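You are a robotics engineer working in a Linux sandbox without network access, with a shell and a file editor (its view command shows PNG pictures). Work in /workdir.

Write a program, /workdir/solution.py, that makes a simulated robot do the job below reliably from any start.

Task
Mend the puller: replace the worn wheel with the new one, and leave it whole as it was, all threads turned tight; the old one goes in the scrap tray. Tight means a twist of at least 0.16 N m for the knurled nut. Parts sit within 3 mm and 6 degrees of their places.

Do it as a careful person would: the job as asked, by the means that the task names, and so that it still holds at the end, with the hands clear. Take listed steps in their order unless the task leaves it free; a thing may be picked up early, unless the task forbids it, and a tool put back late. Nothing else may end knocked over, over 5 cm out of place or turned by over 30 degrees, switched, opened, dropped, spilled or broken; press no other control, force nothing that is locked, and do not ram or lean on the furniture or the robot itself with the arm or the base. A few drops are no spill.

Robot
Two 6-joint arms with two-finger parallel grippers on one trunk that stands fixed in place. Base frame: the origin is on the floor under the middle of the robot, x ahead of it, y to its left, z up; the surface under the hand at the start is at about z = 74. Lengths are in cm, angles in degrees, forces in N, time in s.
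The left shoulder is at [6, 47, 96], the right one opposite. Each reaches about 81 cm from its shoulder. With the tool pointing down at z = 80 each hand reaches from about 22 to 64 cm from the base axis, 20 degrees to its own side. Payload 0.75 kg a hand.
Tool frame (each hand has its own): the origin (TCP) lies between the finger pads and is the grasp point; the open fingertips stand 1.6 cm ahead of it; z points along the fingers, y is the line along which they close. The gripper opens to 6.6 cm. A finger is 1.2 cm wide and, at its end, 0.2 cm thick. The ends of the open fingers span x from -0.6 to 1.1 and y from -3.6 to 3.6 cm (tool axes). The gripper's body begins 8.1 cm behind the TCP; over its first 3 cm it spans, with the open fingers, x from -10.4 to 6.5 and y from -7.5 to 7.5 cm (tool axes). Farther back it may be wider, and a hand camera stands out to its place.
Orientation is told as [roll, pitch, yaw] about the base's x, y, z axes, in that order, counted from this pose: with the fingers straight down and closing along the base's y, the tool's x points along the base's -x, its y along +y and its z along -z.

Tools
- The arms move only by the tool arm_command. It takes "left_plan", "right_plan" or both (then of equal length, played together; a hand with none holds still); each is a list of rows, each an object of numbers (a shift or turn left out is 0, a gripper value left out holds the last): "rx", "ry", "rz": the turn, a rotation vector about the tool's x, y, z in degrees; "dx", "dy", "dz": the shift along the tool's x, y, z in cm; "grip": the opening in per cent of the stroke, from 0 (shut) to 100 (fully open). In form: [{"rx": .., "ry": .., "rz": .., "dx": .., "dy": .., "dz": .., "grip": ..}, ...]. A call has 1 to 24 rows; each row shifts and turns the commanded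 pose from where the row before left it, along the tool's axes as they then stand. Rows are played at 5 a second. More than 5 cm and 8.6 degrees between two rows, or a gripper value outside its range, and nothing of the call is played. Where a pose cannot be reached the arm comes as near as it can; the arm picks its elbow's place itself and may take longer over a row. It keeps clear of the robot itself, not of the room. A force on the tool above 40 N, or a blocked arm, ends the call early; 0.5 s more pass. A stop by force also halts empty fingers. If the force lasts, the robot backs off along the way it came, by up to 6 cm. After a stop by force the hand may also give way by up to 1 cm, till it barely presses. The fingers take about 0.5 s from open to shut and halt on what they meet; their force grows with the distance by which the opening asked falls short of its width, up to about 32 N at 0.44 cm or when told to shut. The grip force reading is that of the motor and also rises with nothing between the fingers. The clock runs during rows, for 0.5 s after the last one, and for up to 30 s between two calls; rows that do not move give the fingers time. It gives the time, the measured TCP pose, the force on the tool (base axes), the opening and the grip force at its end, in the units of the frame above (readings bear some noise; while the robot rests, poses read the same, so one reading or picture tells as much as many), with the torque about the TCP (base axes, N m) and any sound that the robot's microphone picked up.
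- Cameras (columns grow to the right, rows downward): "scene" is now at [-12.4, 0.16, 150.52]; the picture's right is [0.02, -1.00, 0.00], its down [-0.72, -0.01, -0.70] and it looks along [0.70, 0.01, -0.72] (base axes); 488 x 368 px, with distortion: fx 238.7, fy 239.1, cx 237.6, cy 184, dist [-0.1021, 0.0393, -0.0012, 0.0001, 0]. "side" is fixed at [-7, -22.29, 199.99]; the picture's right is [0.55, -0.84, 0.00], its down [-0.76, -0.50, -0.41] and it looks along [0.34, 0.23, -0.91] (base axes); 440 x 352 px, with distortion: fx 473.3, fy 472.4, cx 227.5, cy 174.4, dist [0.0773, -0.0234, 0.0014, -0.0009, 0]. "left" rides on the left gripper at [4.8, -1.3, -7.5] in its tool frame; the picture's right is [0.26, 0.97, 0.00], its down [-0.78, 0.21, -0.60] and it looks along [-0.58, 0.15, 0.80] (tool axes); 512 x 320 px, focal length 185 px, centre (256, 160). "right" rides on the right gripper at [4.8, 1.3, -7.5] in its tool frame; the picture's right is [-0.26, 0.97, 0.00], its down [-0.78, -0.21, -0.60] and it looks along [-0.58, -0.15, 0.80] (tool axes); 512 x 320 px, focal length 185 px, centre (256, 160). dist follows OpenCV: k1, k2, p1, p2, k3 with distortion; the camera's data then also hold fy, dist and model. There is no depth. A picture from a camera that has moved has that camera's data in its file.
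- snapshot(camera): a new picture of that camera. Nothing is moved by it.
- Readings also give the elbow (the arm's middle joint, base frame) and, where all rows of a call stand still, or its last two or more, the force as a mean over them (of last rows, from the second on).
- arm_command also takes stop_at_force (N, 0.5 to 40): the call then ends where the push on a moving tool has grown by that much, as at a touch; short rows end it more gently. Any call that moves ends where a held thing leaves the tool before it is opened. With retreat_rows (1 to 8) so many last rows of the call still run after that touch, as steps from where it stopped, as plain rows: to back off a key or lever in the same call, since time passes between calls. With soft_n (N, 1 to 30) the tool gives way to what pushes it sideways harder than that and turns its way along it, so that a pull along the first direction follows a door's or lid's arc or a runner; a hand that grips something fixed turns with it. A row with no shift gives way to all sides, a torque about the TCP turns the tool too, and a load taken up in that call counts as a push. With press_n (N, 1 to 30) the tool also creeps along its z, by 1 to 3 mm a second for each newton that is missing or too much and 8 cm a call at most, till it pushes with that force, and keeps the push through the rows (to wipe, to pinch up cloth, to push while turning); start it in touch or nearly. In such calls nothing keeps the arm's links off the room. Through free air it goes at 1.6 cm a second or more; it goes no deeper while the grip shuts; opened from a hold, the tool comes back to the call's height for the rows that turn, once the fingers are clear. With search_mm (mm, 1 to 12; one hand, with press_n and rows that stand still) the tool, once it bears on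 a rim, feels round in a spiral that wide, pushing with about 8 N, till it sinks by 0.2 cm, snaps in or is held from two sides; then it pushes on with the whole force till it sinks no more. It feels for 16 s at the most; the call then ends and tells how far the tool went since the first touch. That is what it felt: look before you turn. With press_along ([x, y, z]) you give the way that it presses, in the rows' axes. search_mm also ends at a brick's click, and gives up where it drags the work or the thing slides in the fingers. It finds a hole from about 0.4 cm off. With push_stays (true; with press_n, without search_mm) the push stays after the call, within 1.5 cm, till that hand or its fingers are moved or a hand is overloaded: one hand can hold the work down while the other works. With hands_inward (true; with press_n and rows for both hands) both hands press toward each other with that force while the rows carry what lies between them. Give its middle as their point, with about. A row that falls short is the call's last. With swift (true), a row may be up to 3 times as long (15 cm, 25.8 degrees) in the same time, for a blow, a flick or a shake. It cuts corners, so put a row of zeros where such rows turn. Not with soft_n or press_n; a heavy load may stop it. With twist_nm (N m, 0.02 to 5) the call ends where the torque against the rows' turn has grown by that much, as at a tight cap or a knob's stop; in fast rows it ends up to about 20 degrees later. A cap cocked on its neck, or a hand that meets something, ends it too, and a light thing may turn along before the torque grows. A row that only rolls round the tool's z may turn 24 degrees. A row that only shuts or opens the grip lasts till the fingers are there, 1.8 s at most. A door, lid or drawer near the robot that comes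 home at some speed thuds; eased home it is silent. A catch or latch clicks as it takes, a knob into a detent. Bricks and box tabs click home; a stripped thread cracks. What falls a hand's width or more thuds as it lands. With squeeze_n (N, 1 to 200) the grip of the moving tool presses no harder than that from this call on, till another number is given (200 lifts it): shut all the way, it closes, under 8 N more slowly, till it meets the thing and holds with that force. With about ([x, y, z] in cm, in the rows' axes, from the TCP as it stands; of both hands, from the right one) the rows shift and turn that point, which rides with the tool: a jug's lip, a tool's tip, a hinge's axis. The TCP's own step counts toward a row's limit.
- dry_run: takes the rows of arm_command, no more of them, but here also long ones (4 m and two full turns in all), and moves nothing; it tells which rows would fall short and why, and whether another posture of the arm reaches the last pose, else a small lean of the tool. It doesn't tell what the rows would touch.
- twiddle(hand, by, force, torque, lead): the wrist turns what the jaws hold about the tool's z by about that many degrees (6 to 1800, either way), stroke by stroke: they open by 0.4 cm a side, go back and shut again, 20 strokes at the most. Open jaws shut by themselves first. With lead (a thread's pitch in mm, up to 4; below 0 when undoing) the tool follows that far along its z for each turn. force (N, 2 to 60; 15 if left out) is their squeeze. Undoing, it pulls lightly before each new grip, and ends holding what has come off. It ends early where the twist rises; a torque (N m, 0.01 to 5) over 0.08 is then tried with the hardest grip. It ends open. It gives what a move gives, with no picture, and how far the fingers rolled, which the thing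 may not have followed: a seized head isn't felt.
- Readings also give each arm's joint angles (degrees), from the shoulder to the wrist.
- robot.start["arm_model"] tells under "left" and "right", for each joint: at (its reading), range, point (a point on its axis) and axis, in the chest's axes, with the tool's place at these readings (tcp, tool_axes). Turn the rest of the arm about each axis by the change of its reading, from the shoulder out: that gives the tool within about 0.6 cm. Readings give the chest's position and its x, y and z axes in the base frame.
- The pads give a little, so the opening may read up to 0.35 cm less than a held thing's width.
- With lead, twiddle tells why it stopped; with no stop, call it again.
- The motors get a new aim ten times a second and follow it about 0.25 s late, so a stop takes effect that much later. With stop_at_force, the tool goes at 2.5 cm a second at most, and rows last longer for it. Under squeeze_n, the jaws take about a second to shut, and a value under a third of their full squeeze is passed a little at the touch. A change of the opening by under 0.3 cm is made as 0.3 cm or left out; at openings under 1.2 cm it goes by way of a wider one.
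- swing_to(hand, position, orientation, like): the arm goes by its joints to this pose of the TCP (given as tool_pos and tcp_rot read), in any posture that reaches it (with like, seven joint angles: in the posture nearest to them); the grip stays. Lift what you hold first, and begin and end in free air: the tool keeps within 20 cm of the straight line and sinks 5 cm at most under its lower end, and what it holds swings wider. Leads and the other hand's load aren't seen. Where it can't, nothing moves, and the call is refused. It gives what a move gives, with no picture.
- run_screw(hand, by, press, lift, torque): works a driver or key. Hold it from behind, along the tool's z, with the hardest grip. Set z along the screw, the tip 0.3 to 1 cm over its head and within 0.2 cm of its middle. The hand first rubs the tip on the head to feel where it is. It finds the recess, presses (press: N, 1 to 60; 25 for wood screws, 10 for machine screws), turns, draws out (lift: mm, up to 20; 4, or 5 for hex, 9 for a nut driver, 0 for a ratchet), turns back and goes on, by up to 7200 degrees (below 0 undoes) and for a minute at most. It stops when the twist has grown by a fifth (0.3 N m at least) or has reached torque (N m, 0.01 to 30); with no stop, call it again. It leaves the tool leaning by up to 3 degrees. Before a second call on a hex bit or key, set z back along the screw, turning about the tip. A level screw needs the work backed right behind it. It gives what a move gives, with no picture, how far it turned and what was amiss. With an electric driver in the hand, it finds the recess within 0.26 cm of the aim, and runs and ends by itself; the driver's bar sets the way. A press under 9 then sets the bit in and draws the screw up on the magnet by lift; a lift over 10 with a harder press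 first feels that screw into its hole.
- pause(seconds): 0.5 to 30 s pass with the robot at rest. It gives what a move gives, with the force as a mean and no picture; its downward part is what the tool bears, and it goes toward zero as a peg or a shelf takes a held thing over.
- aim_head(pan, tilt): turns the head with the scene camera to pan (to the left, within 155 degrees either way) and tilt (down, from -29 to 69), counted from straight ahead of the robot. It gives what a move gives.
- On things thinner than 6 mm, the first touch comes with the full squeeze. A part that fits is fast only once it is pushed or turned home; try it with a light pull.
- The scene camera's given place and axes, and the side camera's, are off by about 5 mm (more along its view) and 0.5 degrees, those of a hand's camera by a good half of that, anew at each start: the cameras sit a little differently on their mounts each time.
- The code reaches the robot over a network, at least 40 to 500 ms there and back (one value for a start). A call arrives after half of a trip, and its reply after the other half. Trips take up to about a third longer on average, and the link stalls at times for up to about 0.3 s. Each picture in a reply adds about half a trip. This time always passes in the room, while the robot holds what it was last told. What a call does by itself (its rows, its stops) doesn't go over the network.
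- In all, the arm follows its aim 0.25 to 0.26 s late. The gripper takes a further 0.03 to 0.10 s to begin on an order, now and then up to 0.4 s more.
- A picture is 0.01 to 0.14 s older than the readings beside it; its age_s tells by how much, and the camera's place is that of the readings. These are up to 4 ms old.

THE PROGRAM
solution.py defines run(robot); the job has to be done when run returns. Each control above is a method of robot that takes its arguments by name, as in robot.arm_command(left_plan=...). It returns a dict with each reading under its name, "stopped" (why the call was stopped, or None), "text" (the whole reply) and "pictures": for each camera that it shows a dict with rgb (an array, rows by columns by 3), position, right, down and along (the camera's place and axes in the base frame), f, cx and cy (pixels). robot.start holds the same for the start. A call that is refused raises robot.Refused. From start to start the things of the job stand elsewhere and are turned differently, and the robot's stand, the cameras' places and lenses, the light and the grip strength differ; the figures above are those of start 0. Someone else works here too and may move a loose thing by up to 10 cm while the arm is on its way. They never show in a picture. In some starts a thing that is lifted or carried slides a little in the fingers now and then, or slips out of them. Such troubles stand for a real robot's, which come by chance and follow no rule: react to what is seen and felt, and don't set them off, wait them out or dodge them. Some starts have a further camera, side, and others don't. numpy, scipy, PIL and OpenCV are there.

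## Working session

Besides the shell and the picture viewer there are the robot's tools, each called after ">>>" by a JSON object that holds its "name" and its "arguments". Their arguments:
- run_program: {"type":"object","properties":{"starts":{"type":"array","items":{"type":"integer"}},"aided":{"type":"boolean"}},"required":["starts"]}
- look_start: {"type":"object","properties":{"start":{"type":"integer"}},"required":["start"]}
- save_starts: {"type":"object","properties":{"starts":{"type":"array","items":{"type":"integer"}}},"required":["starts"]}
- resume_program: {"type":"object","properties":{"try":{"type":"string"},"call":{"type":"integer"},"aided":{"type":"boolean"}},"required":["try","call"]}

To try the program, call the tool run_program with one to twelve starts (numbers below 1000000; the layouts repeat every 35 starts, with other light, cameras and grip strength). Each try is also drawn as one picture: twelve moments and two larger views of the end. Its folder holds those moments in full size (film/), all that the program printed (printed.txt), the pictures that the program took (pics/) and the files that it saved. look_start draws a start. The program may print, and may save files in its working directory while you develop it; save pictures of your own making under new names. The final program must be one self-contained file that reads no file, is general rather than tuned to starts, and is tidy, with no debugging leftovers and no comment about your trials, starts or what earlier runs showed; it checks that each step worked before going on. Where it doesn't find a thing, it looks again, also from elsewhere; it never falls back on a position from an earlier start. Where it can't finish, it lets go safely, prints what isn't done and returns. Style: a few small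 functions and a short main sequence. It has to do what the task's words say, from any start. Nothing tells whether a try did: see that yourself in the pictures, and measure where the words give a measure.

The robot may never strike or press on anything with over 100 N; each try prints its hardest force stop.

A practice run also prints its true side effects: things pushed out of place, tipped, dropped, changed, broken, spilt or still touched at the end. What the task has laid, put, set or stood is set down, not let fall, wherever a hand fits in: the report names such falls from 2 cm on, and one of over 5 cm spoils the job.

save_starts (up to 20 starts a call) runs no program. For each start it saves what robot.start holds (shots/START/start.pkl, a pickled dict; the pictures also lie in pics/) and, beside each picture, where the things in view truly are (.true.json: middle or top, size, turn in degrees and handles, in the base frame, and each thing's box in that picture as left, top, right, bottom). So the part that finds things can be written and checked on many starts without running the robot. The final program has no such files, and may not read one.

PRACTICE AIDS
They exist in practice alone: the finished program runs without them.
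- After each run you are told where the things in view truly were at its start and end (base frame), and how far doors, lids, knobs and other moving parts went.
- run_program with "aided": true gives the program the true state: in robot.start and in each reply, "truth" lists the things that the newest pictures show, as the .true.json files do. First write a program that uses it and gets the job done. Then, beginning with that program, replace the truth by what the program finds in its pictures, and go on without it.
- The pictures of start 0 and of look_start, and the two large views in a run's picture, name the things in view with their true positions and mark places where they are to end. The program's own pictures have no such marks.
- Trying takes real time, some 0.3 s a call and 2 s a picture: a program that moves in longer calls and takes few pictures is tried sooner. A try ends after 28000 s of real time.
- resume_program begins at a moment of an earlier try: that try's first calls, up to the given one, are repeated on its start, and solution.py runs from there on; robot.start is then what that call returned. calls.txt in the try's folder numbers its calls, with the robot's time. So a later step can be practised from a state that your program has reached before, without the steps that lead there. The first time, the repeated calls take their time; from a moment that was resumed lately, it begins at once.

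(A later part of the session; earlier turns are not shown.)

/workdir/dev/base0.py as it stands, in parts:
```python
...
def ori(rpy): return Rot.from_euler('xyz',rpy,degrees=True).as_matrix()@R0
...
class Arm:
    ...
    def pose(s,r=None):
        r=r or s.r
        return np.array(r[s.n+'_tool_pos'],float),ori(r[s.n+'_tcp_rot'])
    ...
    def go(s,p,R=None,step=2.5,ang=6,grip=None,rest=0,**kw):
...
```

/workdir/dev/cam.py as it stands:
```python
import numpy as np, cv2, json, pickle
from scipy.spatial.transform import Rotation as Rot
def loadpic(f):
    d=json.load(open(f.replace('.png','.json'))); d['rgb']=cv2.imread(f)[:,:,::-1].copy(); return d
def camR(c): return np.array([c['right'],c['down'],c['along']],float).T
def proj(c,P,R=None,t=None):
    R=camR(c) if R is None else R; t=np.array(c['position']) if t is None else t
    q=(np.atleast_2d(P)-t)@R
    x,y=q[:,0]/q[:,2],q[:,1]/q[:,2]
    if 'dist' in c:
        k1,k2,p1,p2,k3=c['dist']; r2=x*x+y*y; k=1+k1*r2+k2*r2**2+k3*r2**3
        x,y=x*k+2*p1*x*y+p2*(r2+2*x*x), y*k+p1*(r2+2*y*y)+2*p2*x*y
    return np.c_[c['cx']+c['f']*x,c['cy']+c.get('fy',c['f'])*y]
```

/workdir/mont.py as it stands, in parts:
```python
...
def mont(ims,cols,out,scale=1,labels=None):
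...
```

View /workdir/v/a.png

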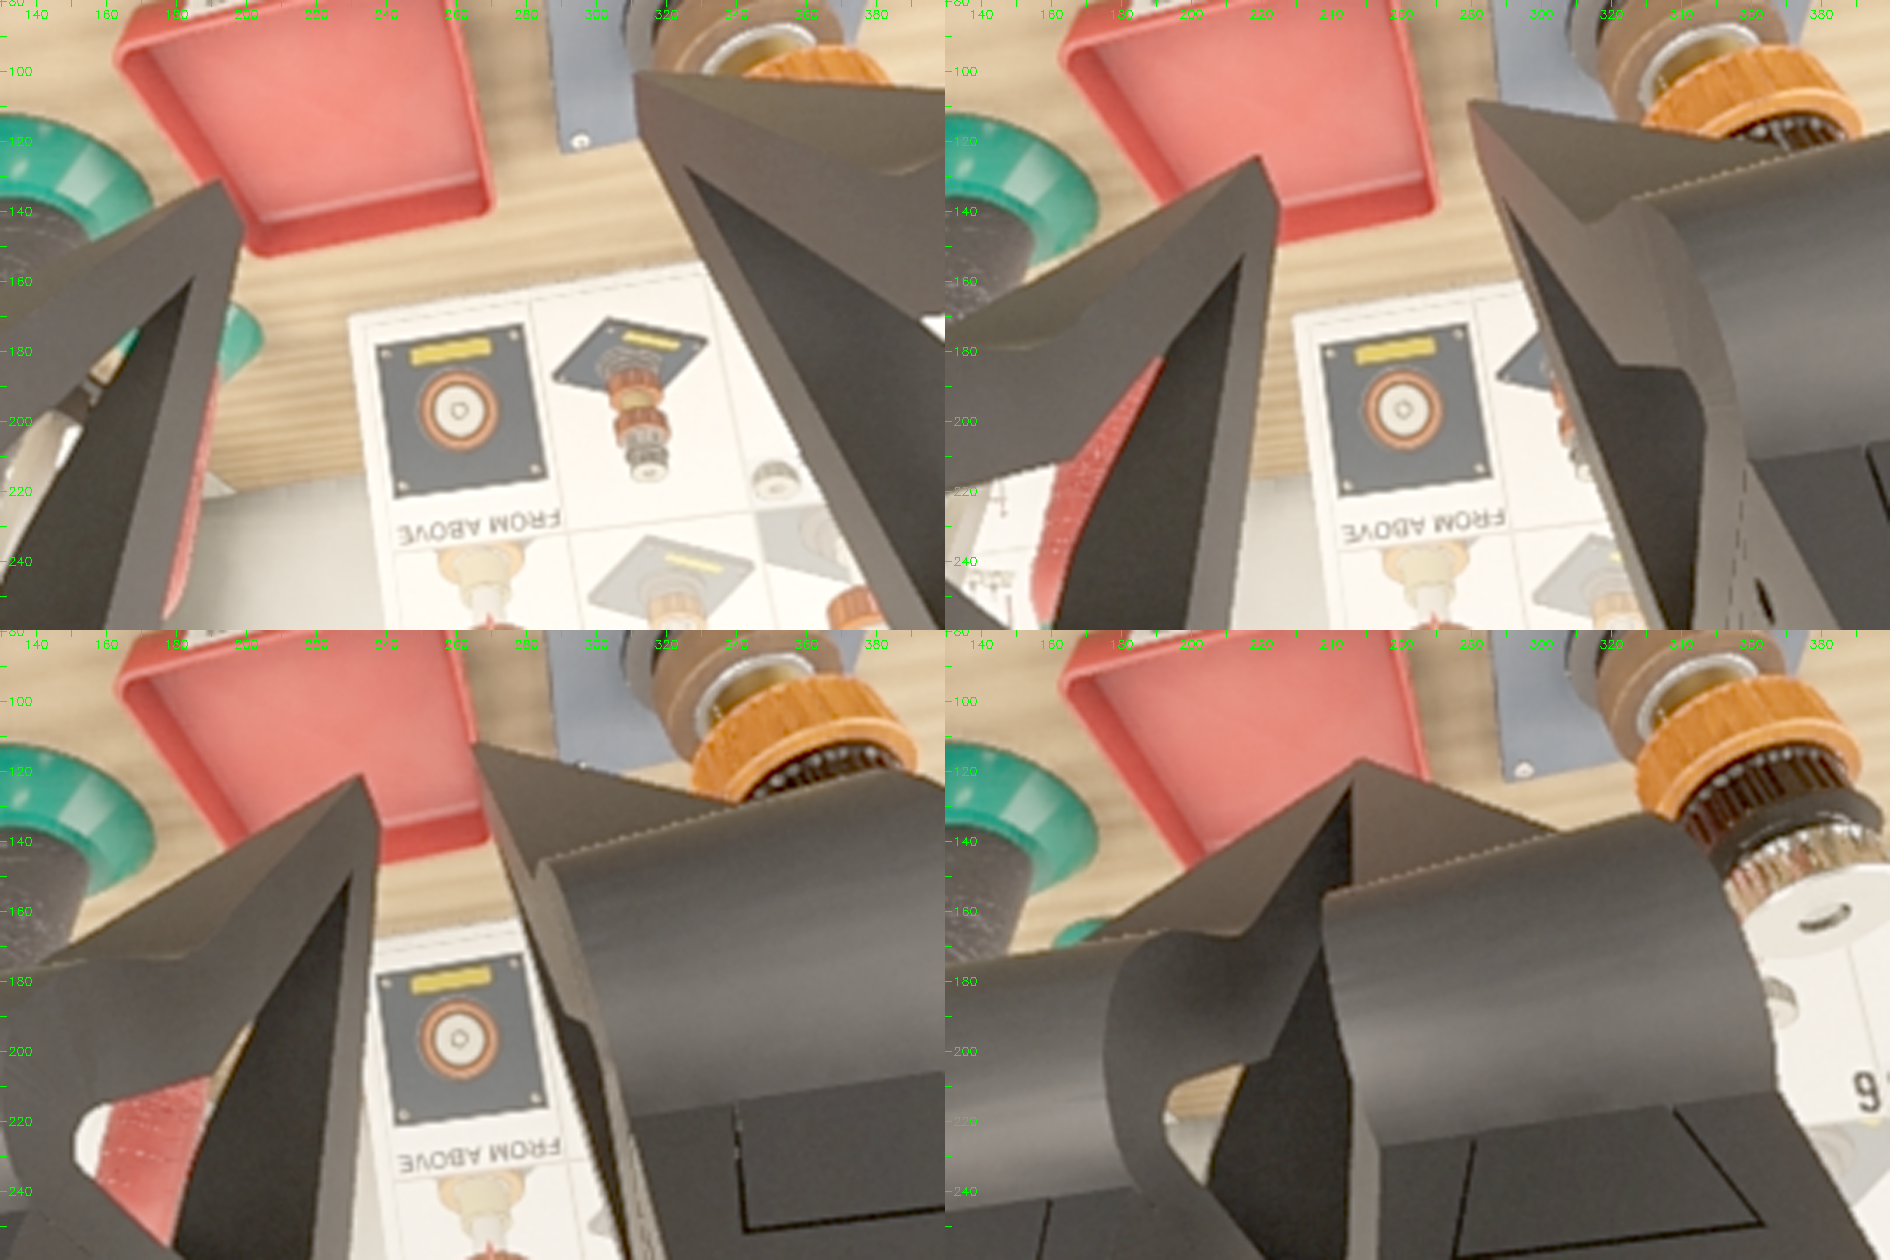

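```bash
cd /workdir; cat > dev/fingerfit.py <<'E'
import sys;sys.path.insert(0,'/workdir/dev');sys.path.insert(0,'/workdir')
from cam import *
from base0 import ori
from mont import *
from scipy import ndimage as ndi, optimize as opt
F=184.8;C=np.array([255.5,159.5])
# nominal mounts
NOM={}
pics=[]
for n in ('left','right'):
    ps=[];Rs=[]
    for i in range(35):
        s=pickle.load(open(f'/workdir/shots/{i}/start.pkl','rb'))
        c=s['pictures'][n]; R=ori(s[n+'_tcp_rot']); p=np.array(s[n+'_tool_pos'])
        ps.append(R.T@(c['position']-p)); Rs.append(R.T@camR(c))
        pics.append(dict(n=n,key=(n,i),rgb=c['rgb'],w=6.59))
    NOM[n]=(np.mean(ps,0),Rot.from_matrix(Rs).mean().as_matrix()); print(n,NOM[n][0].round(3),NOM[n][1].T.round(4))
for k,w in (('029',6.59),('031',5.0),('033',3.3)):
    pics.append(dict(n='right',key=('right',0),rgb=loadpic(f'/workdir/runs/004_start0/pics/{k}_right.png')['rgb'],w=w))
def pr(n,P,d):
    t,R=NOM[n]; R=Rot.from_rotvec(np.radians(d[3:6])).as_matrix()@R
    q=(P-t-d[:3])@R; return C+F*q[:,:2]/q[:,2:]
def segs(m,w):
    x1,d1,x2,z,ex,ey,fx,fy=m[:8]
    out=[]
    for s in(-1,1):
        T1=np.array([x1,s*(w/2+d1),z]);T2=np.array([x2,s*(w/2+m[8]),z])
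        out+=[(T1+np.array([ex,s*ey,-1])*2.0,T1,s,12),(T1,T2,s,5),(T2,T2+np.array([fx,s*fy,-1])*4,s,14)]
    return out
def pts(m,w):
    P=[];T=[];S=[]
    for a,b,s,n in segs(m,w):
        f=np.linspace(.2,.8,n) if n==5 else np.linspace(.1,.9,n)
        P.append(a+(b-a)*f[:,None]);T.append(np.tile(b-a,(n,1)));S+= [s]*n
    return np.vstack(P),np.vstack(T),np.array(S)
def meas(p,m,d,L):
    P,T,S=pts(m,p['w']);u=pr(p['n'],P,d);t=pr(p['n'],P+T*.01,d)-u;t/=np.linalg.norm(t,axis=1)[:,None]
    nn=np.c_[t[:,1],-t[:,0]]*-S[:,None]
    o=np.arange(-L,L+.01,.5)
    g=p['rgb'].astype(float).max(2)
    xy=u[:,None]+nn[:,None]*o[:,None]
    pf=sum(ndi.map_coordinates(g,[xy[...,1]+k*t[:,1:],xy[...,0]+k*t[:,:1]],order=1,mode='nearest') for k in(-1,0,1))/3
    G=ndi.gaussian_filter1d(pf,1.5,axis=1,order=1)
    inside=ndi.shift(pf,(0,5),order=0,mode='nearest')
    return u,nn,o,G,inside
def pick(u,nn,o,G,inside):
    k=np.argmax((G*(inside<90))[:,1:-1],1)+1;i=np.arange(len(k))
    a,b,c=G[i,k-1],G[i,k],G[i,k+1]
    off=o[k]+.25*np.clip((a-c)/np.minimum(a-2*b+c,-1e-6),-2,2)
    return u+nn*off[:,None],nn,(b>3)*1.
if __name__=='__main__':
    m=np.array([.6,.15,-.5,1.6,.45,.5,-.0,0.,0.])
    D={p['key']:np.zeros(6) for p in pics}
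    p=pics[35];P,T,S=pts(m,6.59);im=p['rgb'][:,:,::-1].copy();im=cv2.resize(im,None,fx=3,fy=3)
    for u in pr('right',P,np.zeros(6)): cv2.circle(im,tuple(((u+.5)*3).astype(int)),2,(0,255,0),-1)
    cv2.imwrite('/workdir/v/a.png',im[200:800,300:1300])
E
python3 dev/fingerfit.py
```

```text
left [ 4.825 -1.281 -7.449] [[ 0.2559  0.9667 -0.    ]
 [-0.7759  0.2053 -0.5966]
 [-0.5767  0.1527  0.8026]]
right [ 4.835  1.269 -7.406] [[-0.2562  0.9666  0.    ]
 [-0.7758 -0.2056 -0.5966]
 [-0.5767 -0.1528  0.8026]]
```

View /workdir/v/a.png

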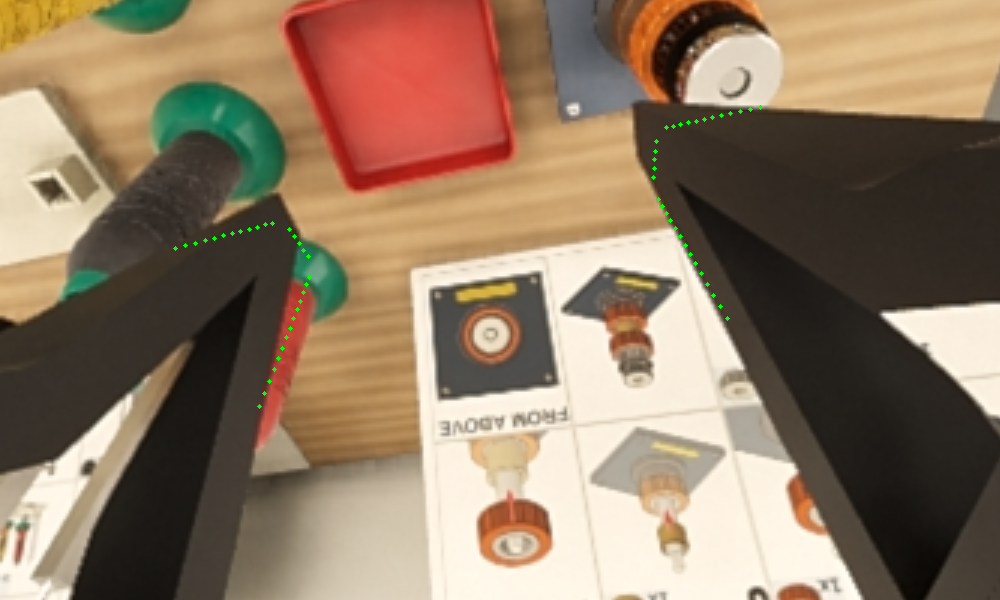

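```bash
cd /workdir; cat > dev/fingerfit2.py <<'E'
from fingerfit import *
import itertools
from scipy.sparse import lil_matrix
m=np.array([.6,.15,-.4,1.6,.3,.5,0.,0.,0.])
keys=list(dict.fromkeys(p['key'] for p in pics))
D={k:np.zeros(6) for k in keys}
def coarse(p,m):
    u,nn,o,G,ins=meas(p,m,np.zeros(6),26)
    S=ndi.gaussian_filter1d(np.clip(G*(ins<90),0,8),2,axis=1)
    P=pts(m,p['w'])[0];best=None
    g=np.arange(-1,1.01,.06);t,R=NOM[p['n']]
    J=np.stack([((pr(p['n'],P,np.r_[R[:,k]*.1,0,0,0])-u)*nn).sum(1)/.1 for k in range(3)],1)
    X=np.array(list(itertools.product(g,g,g[::2])))
    k=np.clip(np.rint((X@J.T-o[0])*2).astype(int),0,len(o)-1)
    sc=S[np.arange(len(u)),k].sum(1)
    return np.r_[R@X[sc.argmax()],0,0,0]
def fit(ps,m,L,free=True):
    ks=list(dict.fromkeys(p['key'] for p in ps))
    M=[pick(*meas(p,m,D[p['key']],L)) for p in ps]
    def res(x):
        mm=x[:9];out=[]
        for p,(q,nn,w) in zip(ps,M):
            j=9+6*ks.index(p['key']);out.append(w*((pr(p['n'],pts(mm,p['w'])[0],x[j:j+6])-q)*nn).sum(1))
        d=x[9:].reshape(-1,6)
        return np.concatenate(out+[(d/[.3,.3,.3,.3,.3,.3]*.25).ravel(),(mm-[.6,.15,-.4,1.6,.3,.5,0,0,0])*[.3,.3,.3,.3,.1,.1,.1,.1,1]])
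    x0=np.r_[m,np.concatenate([D[k] for k in ks])]
    n=len(M[0][2]);sp=lil_matrix((len(res(x0)),len(x0)));sp[:,:9]=1
    for i,p in enumerate(ps): j=9+6*ks.index(p['key']);sp[i*n:i*n+n,j:j+6]=1
    for j in range(6*len(ks)): sp[len(ps)*n+j,9+j]=1
    r=opt.least_squares(res,x0,loss='cauchy',f_scale=max(.4,L/6),jac_sparsity=sp,max_nfev=25,x_scale='jac')
    for i,k in enumerate(ks): D[k]=r.x[9+6*i:15+6*i]
    e=r.fun[:len(ps)*n].reshape(len(ps),n)
    print(L,r.x[:9].round(3),'med',np.median(abs(e)).round(3),'inl',(abs(e)<.7).mean().round(3))
    return r.x[:9],e
p0=[p for p in pics if p['key']==('right',0)]
D[('right',0)]=coarse(p0[0],m)
for L in (8,6,4,3): m,e=fit(p0,m,L)
for it in range(2):
    for p in pics[:70]: D[p['key']]=coarse(p,m)
    for L in (5,3,2.5): m,e=fit(pics,m,L)
A=np.array([D[k] for k in keys]);print(A[:35].mean(0).round(3),A[35:].mean(0).round(3),A.std(0).round(3),abs(A).max(0).round(2))
print((abs(e)<.7).mean(1).round(2)); print(np.median(e[:35],0).round(2)); print(np.median(e[35:],0).round(2)); print(D[('left',0)],D[('right',0)])
pickle.dump((m,D),open('/workdir/dev/finger.pkl','wb'))
E
cd dev; time python3 fingerfit2.py
```

```text
left [ 4.825 -1.281 -7.449] [[ 0.2559  0.9667 -0.    ]
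 [-0.7759  0.2053 -0.5966]
 [-0.5767  0.1527  0.8026]]
right [ 4.835  1.269 -7.406] [[-0.2562  0.9666  0.    ]
 [-0.7758 -0.2056 -0.5966]
 [-0.5767 -0.1528  0.8026]]
8 [ 0.696  0.099 -0.419  1.577  0.226  0.204 -0.172  0.021  0.116] med 0.171 inl 0.944
6 [ 0.706  0.079 -0.408  1.601  0.24   0.289 -0.208  0.031  0.112] med 0.185 inl 0.948
4 [ 0.716  0.069 -0.377  1.612  0.233  0.33  -0.23   0.039  0.097] med 0.166 inl 0.968
3 [ 0.714  0.067 -0.359  1.577  0.228  0.355 -0.247  0.047  0.085] med 0.148 inl 0.988
5 [ 0.717  0.067 -0.371  1.582  0.224  0.362 -0.263  0.054  0.084] med 0.141 inl 0.933
3 [ 0.715  0.071 -0.366  1.593  0.225  0.356 -0.277  0.06   0.086] med 0.11 inl 0.952
2.5 [ 0.714  0.074 -0.361  1.595  0.225  0.357 -0.283  0.062  0.084] med 0.101 inl 0.958
5 [ 0.714  0.071 -0.35   1.606  0.221  0.375 -0.295  0.068  0.074] med 0.128 inl 0.935
3 [ 0.714  0.073 -0.347  1.607  0.219  0.378 -0.299  0.07   0.073] med 0.101 inl 0.954
2.5 [ 0.713  0.074 -0.344  1.61   0.218  0.38  -0.302  0.072  0.072] med 0.095 inl 0.96
[-0.11   0.002 -0.156  0.239  0.001 -0.176] [-0.075  0.011 -0.273 -0.178  0.001  0.144] [0.21  0.178 0.336 0.248 0.074 0.217] [0.6  0.52 1.1  0.49 0.24 0.48]
[1.   0.95 0.97 1.   1.   0.94 0.95 1.   0.98 0.98 0.95 0.97 1.   0.98
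 1.   0.97 0.9  1.   1.   1.   1.   0.97 0.97 1.   0.98 1.   0.98 0.98
 1.   0.97 0.97 1.   0.97 1.   1.   0.98 0.92 0.97 0.87 0.95 0.97 0.95
 0.87 0.94 0.95 0.98 0.95 0.97 0.85 0.95 0.84 0.98 0.92 0.97 1.   0.92
 0.9  0.95 0.98 1.   0.97 1.   0.92 0.94 0.97 0.92 1.   0.95 0.63 0.94
 1.   1.   1.  ]
[-0.03  0.    0.    0.    0.    0.    0.   -0.02 -0.03 -0.04 -0.03  0.17
  0.07  0.04  0.02  0.02  0.   -0.09 -0.1  -0.09 -0.11 -0.09 -0.02  0.03
  0.05  0.03  0.08  0.02  0.03 -0.    0.11  0.   -0.01 -0.03 -0.02 -0.01
 -0.05 -0.   -0.01  0.    0.   -0.02 -0.01 -0.02 -0.03 -0.    0.02  0.03
  0.14  0.13  0.1   0.09  0.05  0.02  0.02 -0.03 -0.04 -0.07 -0.1  -0.09
 -0.12 -0.15]
[ 0.    0.    0.04  0.    0.    0.    0.    0.    0.    0.    0.    0.07
 -0.03 -0.    0.    0.    0.    0.03  0.02  0.04  0.02  0.07 -0.01  0.
 -0.01  0.    0.01  0.02 -0.   -0.01  0.01  0.02 -0.01 -0.01  0.02  0.05
 -0.02 -0.05 -0.08 -0.09 -0.06 -0.05  0.15  0.07  0.05  0.01 -0.03 -0.03
 -0.12 -0.11 -0.08 -0.05  0.01 -0.03 -0.04  0.01  0.06  0.05  0.11  0.07
  0.1   0.08]
[-0.49786102  0.35220631  0.27399979  0.07897019  0.18143177  0.08716396] [-0.22977864  0.16257054 -0.5899648  -0.24379221 -0.10076544  0.20325291]
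real	0m23.253s
user	0m26.098s
sys	0m0.394s
```

```bash
cd /workdir; cat > dev/ba0.py <<'E'
from cam import *
from scipy import optimize as opt
d='/workdir/runs/004_start0/pics/'
c15=loadpic(d+'015_right.png');c3=loadpic(d+'003_right.png')
O=np.array([38.5,.5,74])
def model(m):
    a0,a1,b,h,l0,l1,lb=m
    return dict(A=(-a0,-b,h),Ab=(-a0,-b,0),B=(-a0,b,h),Bb=(-a0,b,0),Cc=(a1,b,h),D=(a1,-b,h),L1=(-l0,-lb,h),L2=(-l0,lb,h),L3=(-l1,lb,h),L4=(-l1,-lb,h),N=(0,0,14.3))
o15=dict(A=(187.9,49.9),Ab=(187.1,43.5),B=(329.7,10.5),Bb=(326.9,3.5),D=(229.5,120.1),L1=(222.3,50.5),L2=(293.9,30.1),L3=(293.9,43.5),L4=(226.5,61.9),N=(291,203.3))
o3=dict(A=(214.5,25.7),B=(295.7,0),Cc=(302.2,86.8),D=(238,102.3),L1=(234.2,26),L2=(276.3,13.2),L3=(277.8,23.8),L4=(236.7,35.8),N=(268.2,83.8))
def res(x):
    M=model(x[:7]);out=[]
    for c,o,p in((c15,o15,x[7:13]),(c3,o3,x[13:19])):
        R=Rot.from_rotvec(p[3:]).as_matrix()@camR(c);t=c['position']+p[:3]
        out+=[(proj(c,O+M[k],R,t)[0]-.5-o[k]) for k in o]
    return np.concatenate(out)
r=opt.least_squares(res,np.r_[6,6,6,.8,5,4,3,np.zeros(12)])
print(r.x[:7].round(2),r.x[7:10].round(2),np.degrees(r.x[10:13]).round(1),r.x[13:16].round(2),np.degrees(r.x[16:]).round(1),r.fun.round(1))
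E
cd dev; python3 ba0.py
```

```text
[5.96 6.04 5.94 0.82 5.14 3.89 3.16] [-0.84  0.44  0.09] [ 0.2 -0.7  3. ] [-0.28  0.83  0.12] [ 0.5 -2.1  1.1] [-0.1  0.6  0.2 -0.   0.1 -0.  -0.   0.  -0.1  0.1 -0.1 -0.4  0.2  0.1
 -0.3 -0.   0.1 -0.4 -0.1  0.  -0.2 -0.7 -0.3 -0.   0.1 -0.1  0.2  0.
 -0.1  0.2  0.2  0.2  0.1  0.1 -0.   0.3 -0.   0. ]
```

```bash
cd /workdir; cat > dev/vis.py <<'E'
import numpy as np, cv2, time, pickle
from scipy import ndimage
from scipy.spatial.transform import Rotation

DOWN = np.diag([-1.0, 1.0, -1.0])
UP = np.array([0.0, 0.0, 1.0])
OPEN = 6.59

def turn(rotvec_deg):
    return Rotation.from_rotvec(np.asarray(rotvec_deg, float), degrees=True).as_matrix()
def rotvec(R):
    return Rotation.from_matrix(R[:3, :3]).as_rotvec(degrees=True)
def frame(p=(0, 0, 0), R=np.eye(3)):
    T = np.eye(4); T[:3, :3], T[:3, 3] = R, p
    return T
def apply(T, points):
    return np.asarray(points, float) @ T[:3, :3].T + T[:3, 3]
inv = np.linalg.inv
norm = np.linalg.norm
def ori(rpy): return Rotation.from_euler('xyz', rpy, degrees=True).as_matrix() @ DOWN
def rpy(R): return Rotation.from_matrix(R[:3,:3] @ DOWN).as_euler('xyz', degrees=True)

class Picture:
    def __init__(self, data):
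        self.rgb = np.asarray(data['rgb'], np.float32)
        axes = Rotation.from_matrix(np.array([data['right'], data['down'], data['along']]).T).as_matrix()
        self.pose = frame(data['position'], axes)
        self.f = np.array([data['f'], data.get('fy', data['f'])])
        self.centre = np.array([data['cx'], data['cy']]) - 0.5
        self.dist = data.get('dist')
        self.hidden = np.zeros(self.rgb.shape[:2], np.uint8)
    def project(self, q):
        xy = q[..., :2] / np.maximum(q[..., 2:], 0.3)
        if self.dist is not None:
            k1, k2, p1, p2, k3 = self.dist
            x, y = np.clip(xy[..., 0], -2, 2), np.clip(xy[..., 1], -2, 2)
            r2 = x * x + y * y
            k = 1 + k1 * r2 + k2 * r2 ** 2 + k3 * r2 ** 3
            xy = np.stack([x * k + 2 * p1 * x * y + p2 * (r2 + 2 * x * x), y * k + p1 * (r2 + 2 * y * y) + 2 * p2 * x * y], -1)
        return self.centre + self.f * xy
    def sample(self, uv, image=None):
        uv = uv.astype(np.float32)
        return cv2.remap(self.rgb if image is None else image, uv[..., 0], uv[..., 1], cv2.INTER_LINEAR, borderMode=cv2.BORDER_REPLICATE)
    def shows(self, uv):
        h, w = self.hidden.shape
        x, y = np.rint(uv[..., 0]).astype(int), np.rint(uv[..., 1]).astype(int)
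        inside = (x > 1) & (x < w - 2) & (y > 1) & (y < h - 2)
        return inside & (self.hidden[np.clip(y, 0, h - 1), np.clip(x, 0, w - 1)] == 0)

def segment(a, b, n, step=(0, 0, 0), trim=0.06):
    a, b = np.array(a, float), np.array(b, float)
    f = np.linspace(trim, 1 - trim, n)[:, None]
    return np.c_[a + (b - a) * f, np.tile((b - a) / norm(b - a), (n, 1)), np.tile(step, (n, 1))]
def circle(z, r, step=(0, 0, 0)):
    n = int(16 + 12 * r)
    a = np.arange(n) * 2 * np.pi / n
    return np.c_[r * np.cos(a), r * np.sin(a), np.full(n, z), -np.sin(a), np.cos(a), np.zeros(n), np.tile(step, (n, 1))]
def flanks(z0, z1, r, eye):
    a = np.arctan2(eye[1], eye[0]); b = np.arccos(min(r / max(norm(eye[:2]), 1e-6), 1))
    n = max(2, int(3 * (z1 - z0)))
    return [segment((r * np.cos(c), r * np.sin(c), z0), (r * np.cos(c), r * np.sin(c), z1), n, trim=0.15) for c in (a - b, a + b)]
def blocked(points, eye, cylinders, slack=0.03):
    d = eye - points
    d[:, 2] = np.where(abs(d[:, 2]) < 1e-6, 1e-6, d[:, 2])
    nearest = -(points[:, :2] * d[:, :2]).sum(1) / np.maximum((d[:, :2] ** 2).sum(1), 1e-9)
    out = np.zeros(len(points), bool)
    for z0, z1, r in cylinders:
        ends = np.sort(np.c_[z0 + slack - points[:, 2], z1 - slack - points[:, 2]] / d[:, 2:], axis=1)
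        lo, hi = np.maximum(ends[:, 0], 0), np.minimum(ends[:, 1], 1)
        s = np.clip(nearest, lo, hi)
        out |= (hi > lo) & (norm(points[:, :2] + s[:, None] * d[:, :2], axis=1) < r - slack)
    return out

WOOD, PLATE, LABEL = np.array([195., 160, 115]), np.array([105., 112, 128]), np.array([250., 230, 70])
def plate_edges(eye, m=(6.0, 0.8, 5.14, 3.89, 3.17)):
    a, h, l0, l1, lb = m
    out = []
    corners = [(-a, -a), (a, -a), (a, a), (-a, a)]
    for p, q in zip(corners, corners[1:] + corners[:1]):
        outward = (np.array(p) + q) / 2 / a
        z = 0 if outward @ eye[:2] > a else h
        out.append(segment((*p, z), (*q, z), 24, PLATE - WOOD))
    corners = [(-l0, -lb, h), (-l1, -lb, h), (-l1, lb, h), (-l0, lb, h)]
    for p, q, n in zip(corners, corners[1:] + corners[:1], (3, 14, 3, 14)):
        out.append(segment(p, q, n, LABEL - PLATE, 0.25 if n == 3 else 0.06))
    return out

def traced(pic, T, edges):
    uv = pic.project(apply(T, edges[:, :3]))
    along = pic.project(apply(T, edges[:, :3] + 0.01 * edges[:, 3:6])) - uv
    along /= np.maximum(norm(along, axis=1), 1e-9)[:, None]
    return uv, along, np.c_[along[:, 1], -along[:, 0]]
def strength(gradient, steps):
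    size = norm(steps, axis=-1)
    signed = (gradient * steps).sum(-1) / np.maximum(size, 1)
    return np.where(size > 0, np.maximum(signed, 0), norm(gradient, axis=-1))
def coarse_shift(pic, T, edges, reach):
    uv, _, across = traced(pic, T, edges)
    soft = cv2.GaussianBlur(pic.rgb, (0, 0), 1.5)
    grid = np.arange(-reach, reach + 0.1, 1.5)
    shifts = np.stack(np.meshgrid(grid, grid), -1).reshape(-1, 2)
    at = uv + shifts[:, None]
    gradient = (pic.sample(at + 1.5 * across, soft) - pic.sample(at - 1.5 * across, soft)) / 3
    score = (np.sqrt(np.minimum(strength(gradient, edges[:, 6:]), 15)) * pic.shows(at)).sum(1)
    return shifts[score.argmax()]
def nearest_edges(pic, T, edges, reach):
    uv, along, across = traced(pic, T, edges)
    offsets = np.arange(-reach - 1.5, reach + 1.6, 0.5)
    at = uv[:, None] + across[:, None] * offsets[:, None]
    profile = sum(pic.sample(at + k * along[:, None]) for k in (-1, 0, 1)) / 3
    g = strength(2 * ndimage.gaussian_filter1d(profile, 1.3, axis=1, order=1), edges[:, None, 6:])
    peak = (g[:, 1:-1] >= g[:, :-2]) & (g[:, 1:-1] > g[:, 2:]) & (abs(offsets[1:-1]) <= reach)
    k = np.argmax(peak * g[:, 1:-1] * np.exp(-0.5 * (offsets[1:-1] / reach) ** 2), axis=1) + 1
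    i = np.arange(len(k))
    a, b, c = g[i, k - 1], g[i, k], g[i, k + 1]
    offset = offsets[k] + 0.25 * (a - c) / np.minimum(a - 2 * b + c, -1e-6)
    seen = pic.shows(uv)
    weight = np.clip((b - 3) / 10, 0, 1) * peak[i, k - 1] * seen
    return uv, across, np.clip(offset, -reach - 1, reach + 1), weight, seen
def nudged(T, x):
    return T @ frame(x[:3], turn(x[3:]))
def fit(pic, T, model, spread, search=0, reaches=(5, 3, 2, 1.5)):
    prior = T
    if search:
        edges = model(inv(T)[:3, 3])
        shift = coarse_shift(pic, T, edges, search)
        T = frame(R=turn(np.degrees(np.cross(T[:3, 3] / norm(T[:3, 3]), np.r_[shift / pic.f * T[2, 3], 0] / norm(T[:3, 3]))))) @ T
    for reach in reaches:
        edges = model(inv(T)[:3, 3])
        uv, across, offset, weight, seen = nearest_edges(pic, T, edges, reach)
        for _ in range(4):
            now = pic.project(apply(T, edges[:, :3]))
            miss = offset - ((now - uv) * across).sum(1)
            J = np.stack([((pic.project(apply(nudged(T, 0.01 * e), edges[:, :3])) - now) * across).sum(1) / 0.01 for e in np.eye(6)], 1)
            w = weight / (1 + (miss / (0.3 * reach)) ** 2) ** 2 / 0.8 ** 2
            back = inv(T) @ prior
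            hold = 1 / np.square(spread)
            H = J.T @ (J * w[:, None]) + np.diag(hold)
            T = nudged(T, np.linalg.solve(H, J.T @ (w * miss) + hold * np.r_[back[:3, 3], rotvec(back)]))
    good = (weight > 0.2) & (abs(miss) < 1.0)
    fit.last = (edges, now, across, miss, weight, seen, inv(H))
    return T, good.sum() / max(seen.sum(), 1), int(good.sum())

MOUNT = {s: frame((4.83, -k * 1.275, -7.44), Rotation.from_matrix(np.array([[k * .256, .9667, 0], [-.7759, k * .2054, -.5966], [-.5767, k * .1528, .8026]]).T).as_matrix()) for s, k in (('left', 1), ('right', -1))}
FM = [0.80, 0.074, -0.255, 1.82, 0.218, 0.38, -0.302, 0.072, 0.072]
def finger_edges(width, m=FM):
    out = []
    for s in (-1, 1):
        near = np.array([m[0], s * (width / 2 + m[1]), m[3]]); far = np.array([m[2], s * (width / 2 + m[8]), m[3]])
        step = np.full(3, 60.0 * s)
        out += [segment(near + 2 * np.array([m[4], s * m[5], -1]), near, 12, -step, 0.1), segment(near, far, 5, -step, 0.2), segment(far, far + 4 * np.array([m[6], s * m[7], -1]), 14, -step, 0.1)]
    return np.vstack(out)
def hide_fingers(pic, mount, width, m=FM):
    for s in (-1, 1):
        near = np.array([m[0], s * (width / 2 + m[1]), m[3]]); far = np.array([m[2], s * (width / 2 + m[8]), m[3]])
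        pts = [near, far, far + 7.5 * np.array([m[6], s * m[7], -1]), near + 6.5 * np.array([m[4], s * m[5], -1]), (3.0, s * (width / 2 + 0.4), -4.2), (3.0, s * (width / 2 + 4), -4.2), (2, s * (width / 2 + 3), -7.5), (-2.5, s * (width / 2 + 0.5), -7.5)]
        hull = cv2.convexHull(np.rint(pic.project(apply(inv(mount), pts))).astype(np.int32))
        cv2.fillConvexPoly(pic.hidden, hull, 1)
        cv2.polylines(pic.hidden, [hull], True, 1, 5)
def draw(pic, s=3, last=None, box=None, im=None):
    edges, now, across, miss, weight, seen, _ = last or fit.last
    if im is None:
        im = pic.rgb[:, :, ::-1].astype(np.uint8).copy()
        im[pic.hidden > 0] = im[pic.hidden > 0] // 2 + np.array([40, 0, 0], np.uint8)
        im = cv2.resize(im, None, fx=s, fy=s, interpolation=cv2.INTER_CUBIC)
    for u, m, w, v in zip(now, miss, weight, seen):
        if v: cv2.circle(im, tuple(np.rint((u + .5) * s - .5).astype(int).tolist()), 1, (0, 255, 0) if w > .2 and abs(m) < 1 else (255, 0, 255), -1)
    return im if box is None else im[box[1]*s:box[3]*s, box[0]*s:box[2]*s]
E
cat > dev/t1.py <<'E'
import sys;sys.path.insert(0,'/workdir')
from vis import *
from cam import loadpic
from mont import *
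import glob
def calib(pic,side,w=OPEN):
    T,q,n=fit(pic,inv(MOUNT[side]),lambda eye:finger_edges(w),[.4,.4,.4,.05,.05,.05],search=18,reaches=(8,5,3,2,1.5))
    return inv(T),q
STACK=[(0.8,1.3,3.5),(3.4,5.6,2.75),(8,10.2,2.8),(10.2,12.3,2.25),(12.3,14.3,1.9),(0,13,1.6)]
def puller(eye):
    e=np.vstack(plate_edges(eye)); return e[~blocked(e[:,:3],eye,STACK,-.15)]
if __name__=='__main__':
  ims=[]
  for f in sorted(glob.glob('/workdir/runs/004_start0/pics/*right.png'))[:12]+sorted(glob.glob('/workdir/runs/003_start0/pics/*left.png'))[:5]:
    side='left' if 'left' in f else 'right'
    pic=Picture(loadpic(f)); t=time.time()
    M,q=calib(pic,side); l=fit.last
    hide_fingers(pic,M,OPEN)
    P=frame((38.5,.5,74))
    T,q2,n=fit(pic,inv(pic.pose)@P,puller,[2,2,2,5,5,5],search=30,reaches=(8,5,3,2,1.5))
    tool=P@inv(T)@inv(M); read=pic.pose@inv(MOUNT[side])
    print(f[-13:],(M-MOUNT[side])[:3,3].round(2),round(q,2),'| q',round(q2,2),n,'err',(tool-read)[:3,3].round(2),rotvec(tool@inv(read)).round(1),'sd',np.sqrt(np.diag(fit.last[-1])).round(2),round(time.time()-t,2))
    ims.append(draw(pic,1,l,im=draw(pic,1)))
  mont(ims[:16],4,'/workdir/v/a.png',.95)
E
cd dev; python3 t1.py
```

```text
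000_right.png [-0.15  0.16 -0.32] 0.97 | q 1.0 103 err [ 0.72  0.9  -0.17] [ 0.2 -0.4  1.7] sd [0.03 0.04 0.14 1.7  1.36 0.34] 0.04
003_right.png [-0.15  0.17 -0.32] 0.97 | q 1.0 117 err [ 0.24  0.47 -0.33] [ 1.3 -1.3  1.4] sd [0.02 0.02 0.1  1.54 1.14 0.25] 0.04
006_right.png [-0.15  0.16 -0.32] 0.97 | q 0.99 117 err [ 0.31  0.39 -0.33] [ 1.5 -1.1  1.5] sd [0.02 0.02 0.1  1.56 1.18 0.25] 0.04
008_right.png [-0.15  0.16 -0.32] 1.0 | q 1.0 58 err [-0.22  0.23 -0.24] [ 1.8 -1.9  2.1] sd [0.05 0.03 0.08 1.79 1.21 0.31] 0.04
010_right.png [-0.15  0.17 -0.32] 1.0 | q 1.0 106 err [-0.17  0.73 -0.05] [ 0.6 -1.   2.2] sd [0.04 0.02 0.07 0.86 0.68 0.29] 0.04
013_right.png [-0.15  0.16 -0.32] 1.0 | q 1.0 103 err [-0.48  0.79 -0.11] [ 0.3 -0.9  2.5] sd [0.05 0.02 0.06 0.57 0.47 0.33] 0.04
015_right.png [-0.15  0.16 -0.33] 0.98 | q 0.99 109 err [-0.65  0.82 -0.19] [-0.1 -0.5  2.7] sd [0.04 0.02 0.04 0.37 0.35 0.22] 0.04
017_right.png [-0.15  0.16 -0.32] 1.0 | q 1.0 102 err [-0.22  0.81 -0.05] [ 0.5 -1.   2.2] sd [0.06 0.02 0.09 0.89 0.64 0.4 ] 0.04
020_right.png [-0.14  0.17 -0.3 ] 1.0 | q 1.0 93 err [ 0.2   0.57 -0.12] [ 1.1 -1.2  2.5] sd [0.04 0.03 0.12 1.51 1.13 0.36] 0.04
022_right.png [-0.15  0.17 -0.3 ] 1.0 | q 1.0 79 err [-0.15  0.63 -0.17] [ 1.  -1.8  2.2] sd [0.04 0.06 0.12 1.04 1.17 0.39] 0.04
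024_right.png [-0.15  0.17 -0.33] 1.0 | q 0.98 62 err [-0.24  0.6  -0.06] [ 0.8 -2.3  1.9] sd [0.04 0.07 0.1  0.63 0.79 0.35] 0.04
029_right.png [-0.15  0.17 -0.35] 1.0 | q 1.0 104 err [-0.21  0.77 -0.05] [ 0.3 -1.2  2.4] sd [0.05 0.03 0.08 0.73 0.62 0.31] 0.04
/000_left.png [-0.39  0.32  0.49] 0.98 | q 0.98 100 err [-0.18 -0.74 -0.17] [ 1.2 -0.5  4.7] sd [0.03 0.04 0.15 1.91 1.41 0.36] 0.04
/003_left.png [-0.4   0.32  0.51] 1.0 | q 0.0 0 err [-0.55 -0.32  0.35] [-0.  0. -0.] sd [2. 2. 2. 5. 5. 5.] 0.04
/006_left.png [-0.4   0.32  0.51] 0.97 | q 0.98 95 err [ 0.24 -0.7  -0.14] [1.9 0.6 4.8] sd [0.02 0.02 0.08 1.67 1.54 0.26] 0.04
/009_left.png [-0.4   0.32  0.51] 0.95 | q 1.0 91 err [ 0.13 -0.51 -0.15] [1.7 0.3 5. ] sd [0.02 0.02 0.06 1.53 1.43 0.27] 0.04
/014_left.png [-0.04  0.52 -0.39] 0.5 | q 0.75 84 err [ 0.27 -0.98  0.08] [2.6 2.7 3.6] sd [0.05 0.1  0.17 0.86 0.72 0.31] 0.04
```

View /workdir/v/a.png

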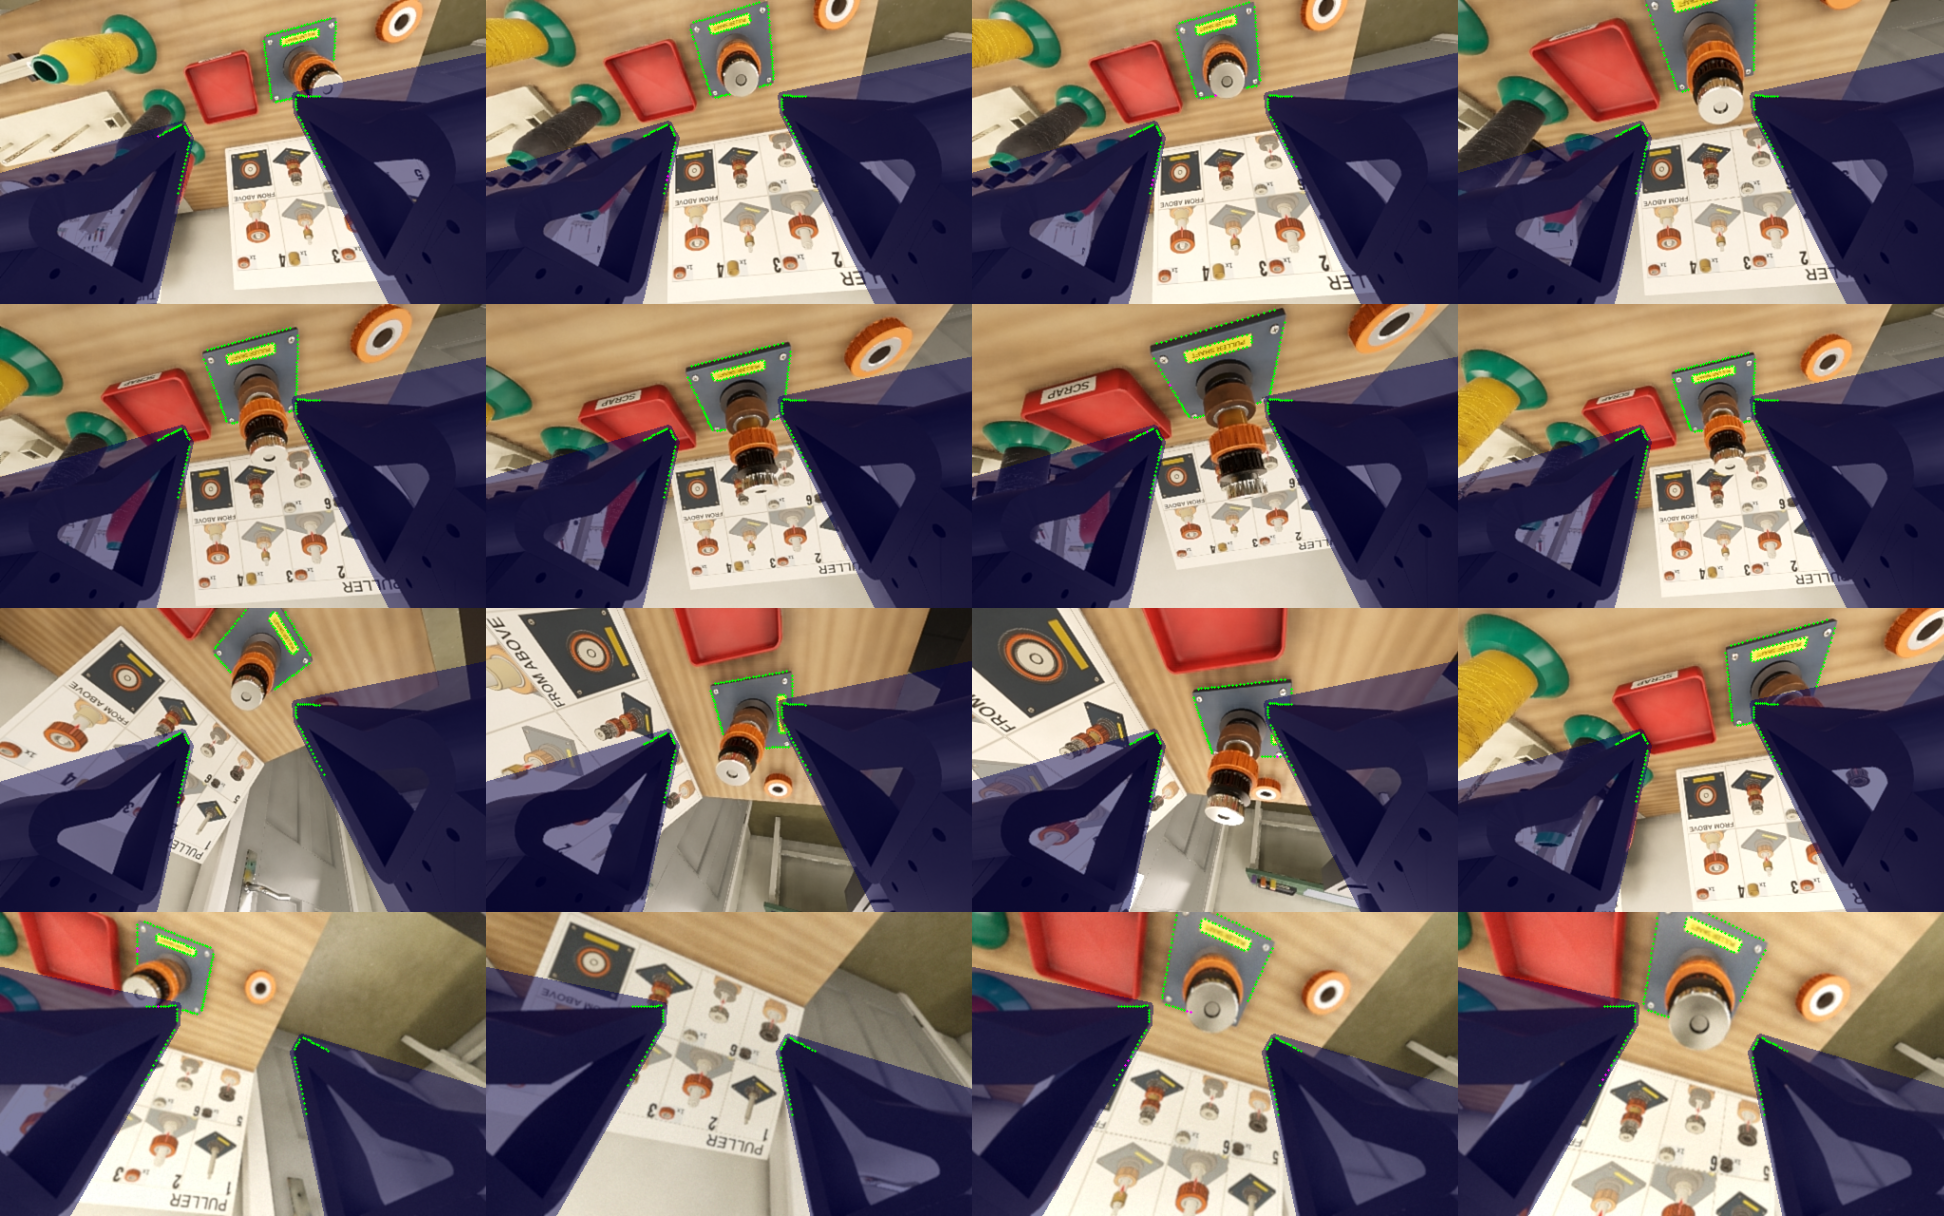

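```bash
cd /workdir; cat > dev/e3.py <<'E'
def run(robot):
    L=Arm(robot,'left')
    sh=np.array([6,47.]);d=np.array([38.5,.5])-sh;yaw=np.degrees(np.arctan2(d[1],d[0]))
    R=ori([0,-20,yaw])
    L.go([38.5,8,97],R)
    p=np.array([38.5,.5,93])
    L.go(p,R)
    for k in range(3):
        r=robot.pause(seconds=1); print('pause',r['left_tool_pos'],r['left_ft_force'])
    for k in range(2):
        L.go(p,R,rest=4)
    for ax in range(3):
        e=np.eye(3)[ax]
        for s in [1,2,3,4,5,4,3,2,1,0]:
            L.go(p+e*s*.1)
    print('closed loop')
    for tgt in ([38.5,.5,96],[40,3,93],[38.5,.5,92],[38.7,.3,92]):
        L.go(tgt)
        for k in range(4):
            q,Q=L.pose(); L.go(L.cp+tgt-q)
        print('-- target',tgt)
    r=L.go([60,-20,100]); print(r['text']); print([k for k in r])
E
cat dev/base0.py dev/e3.py > solution.py
```

```text
(no output)
```

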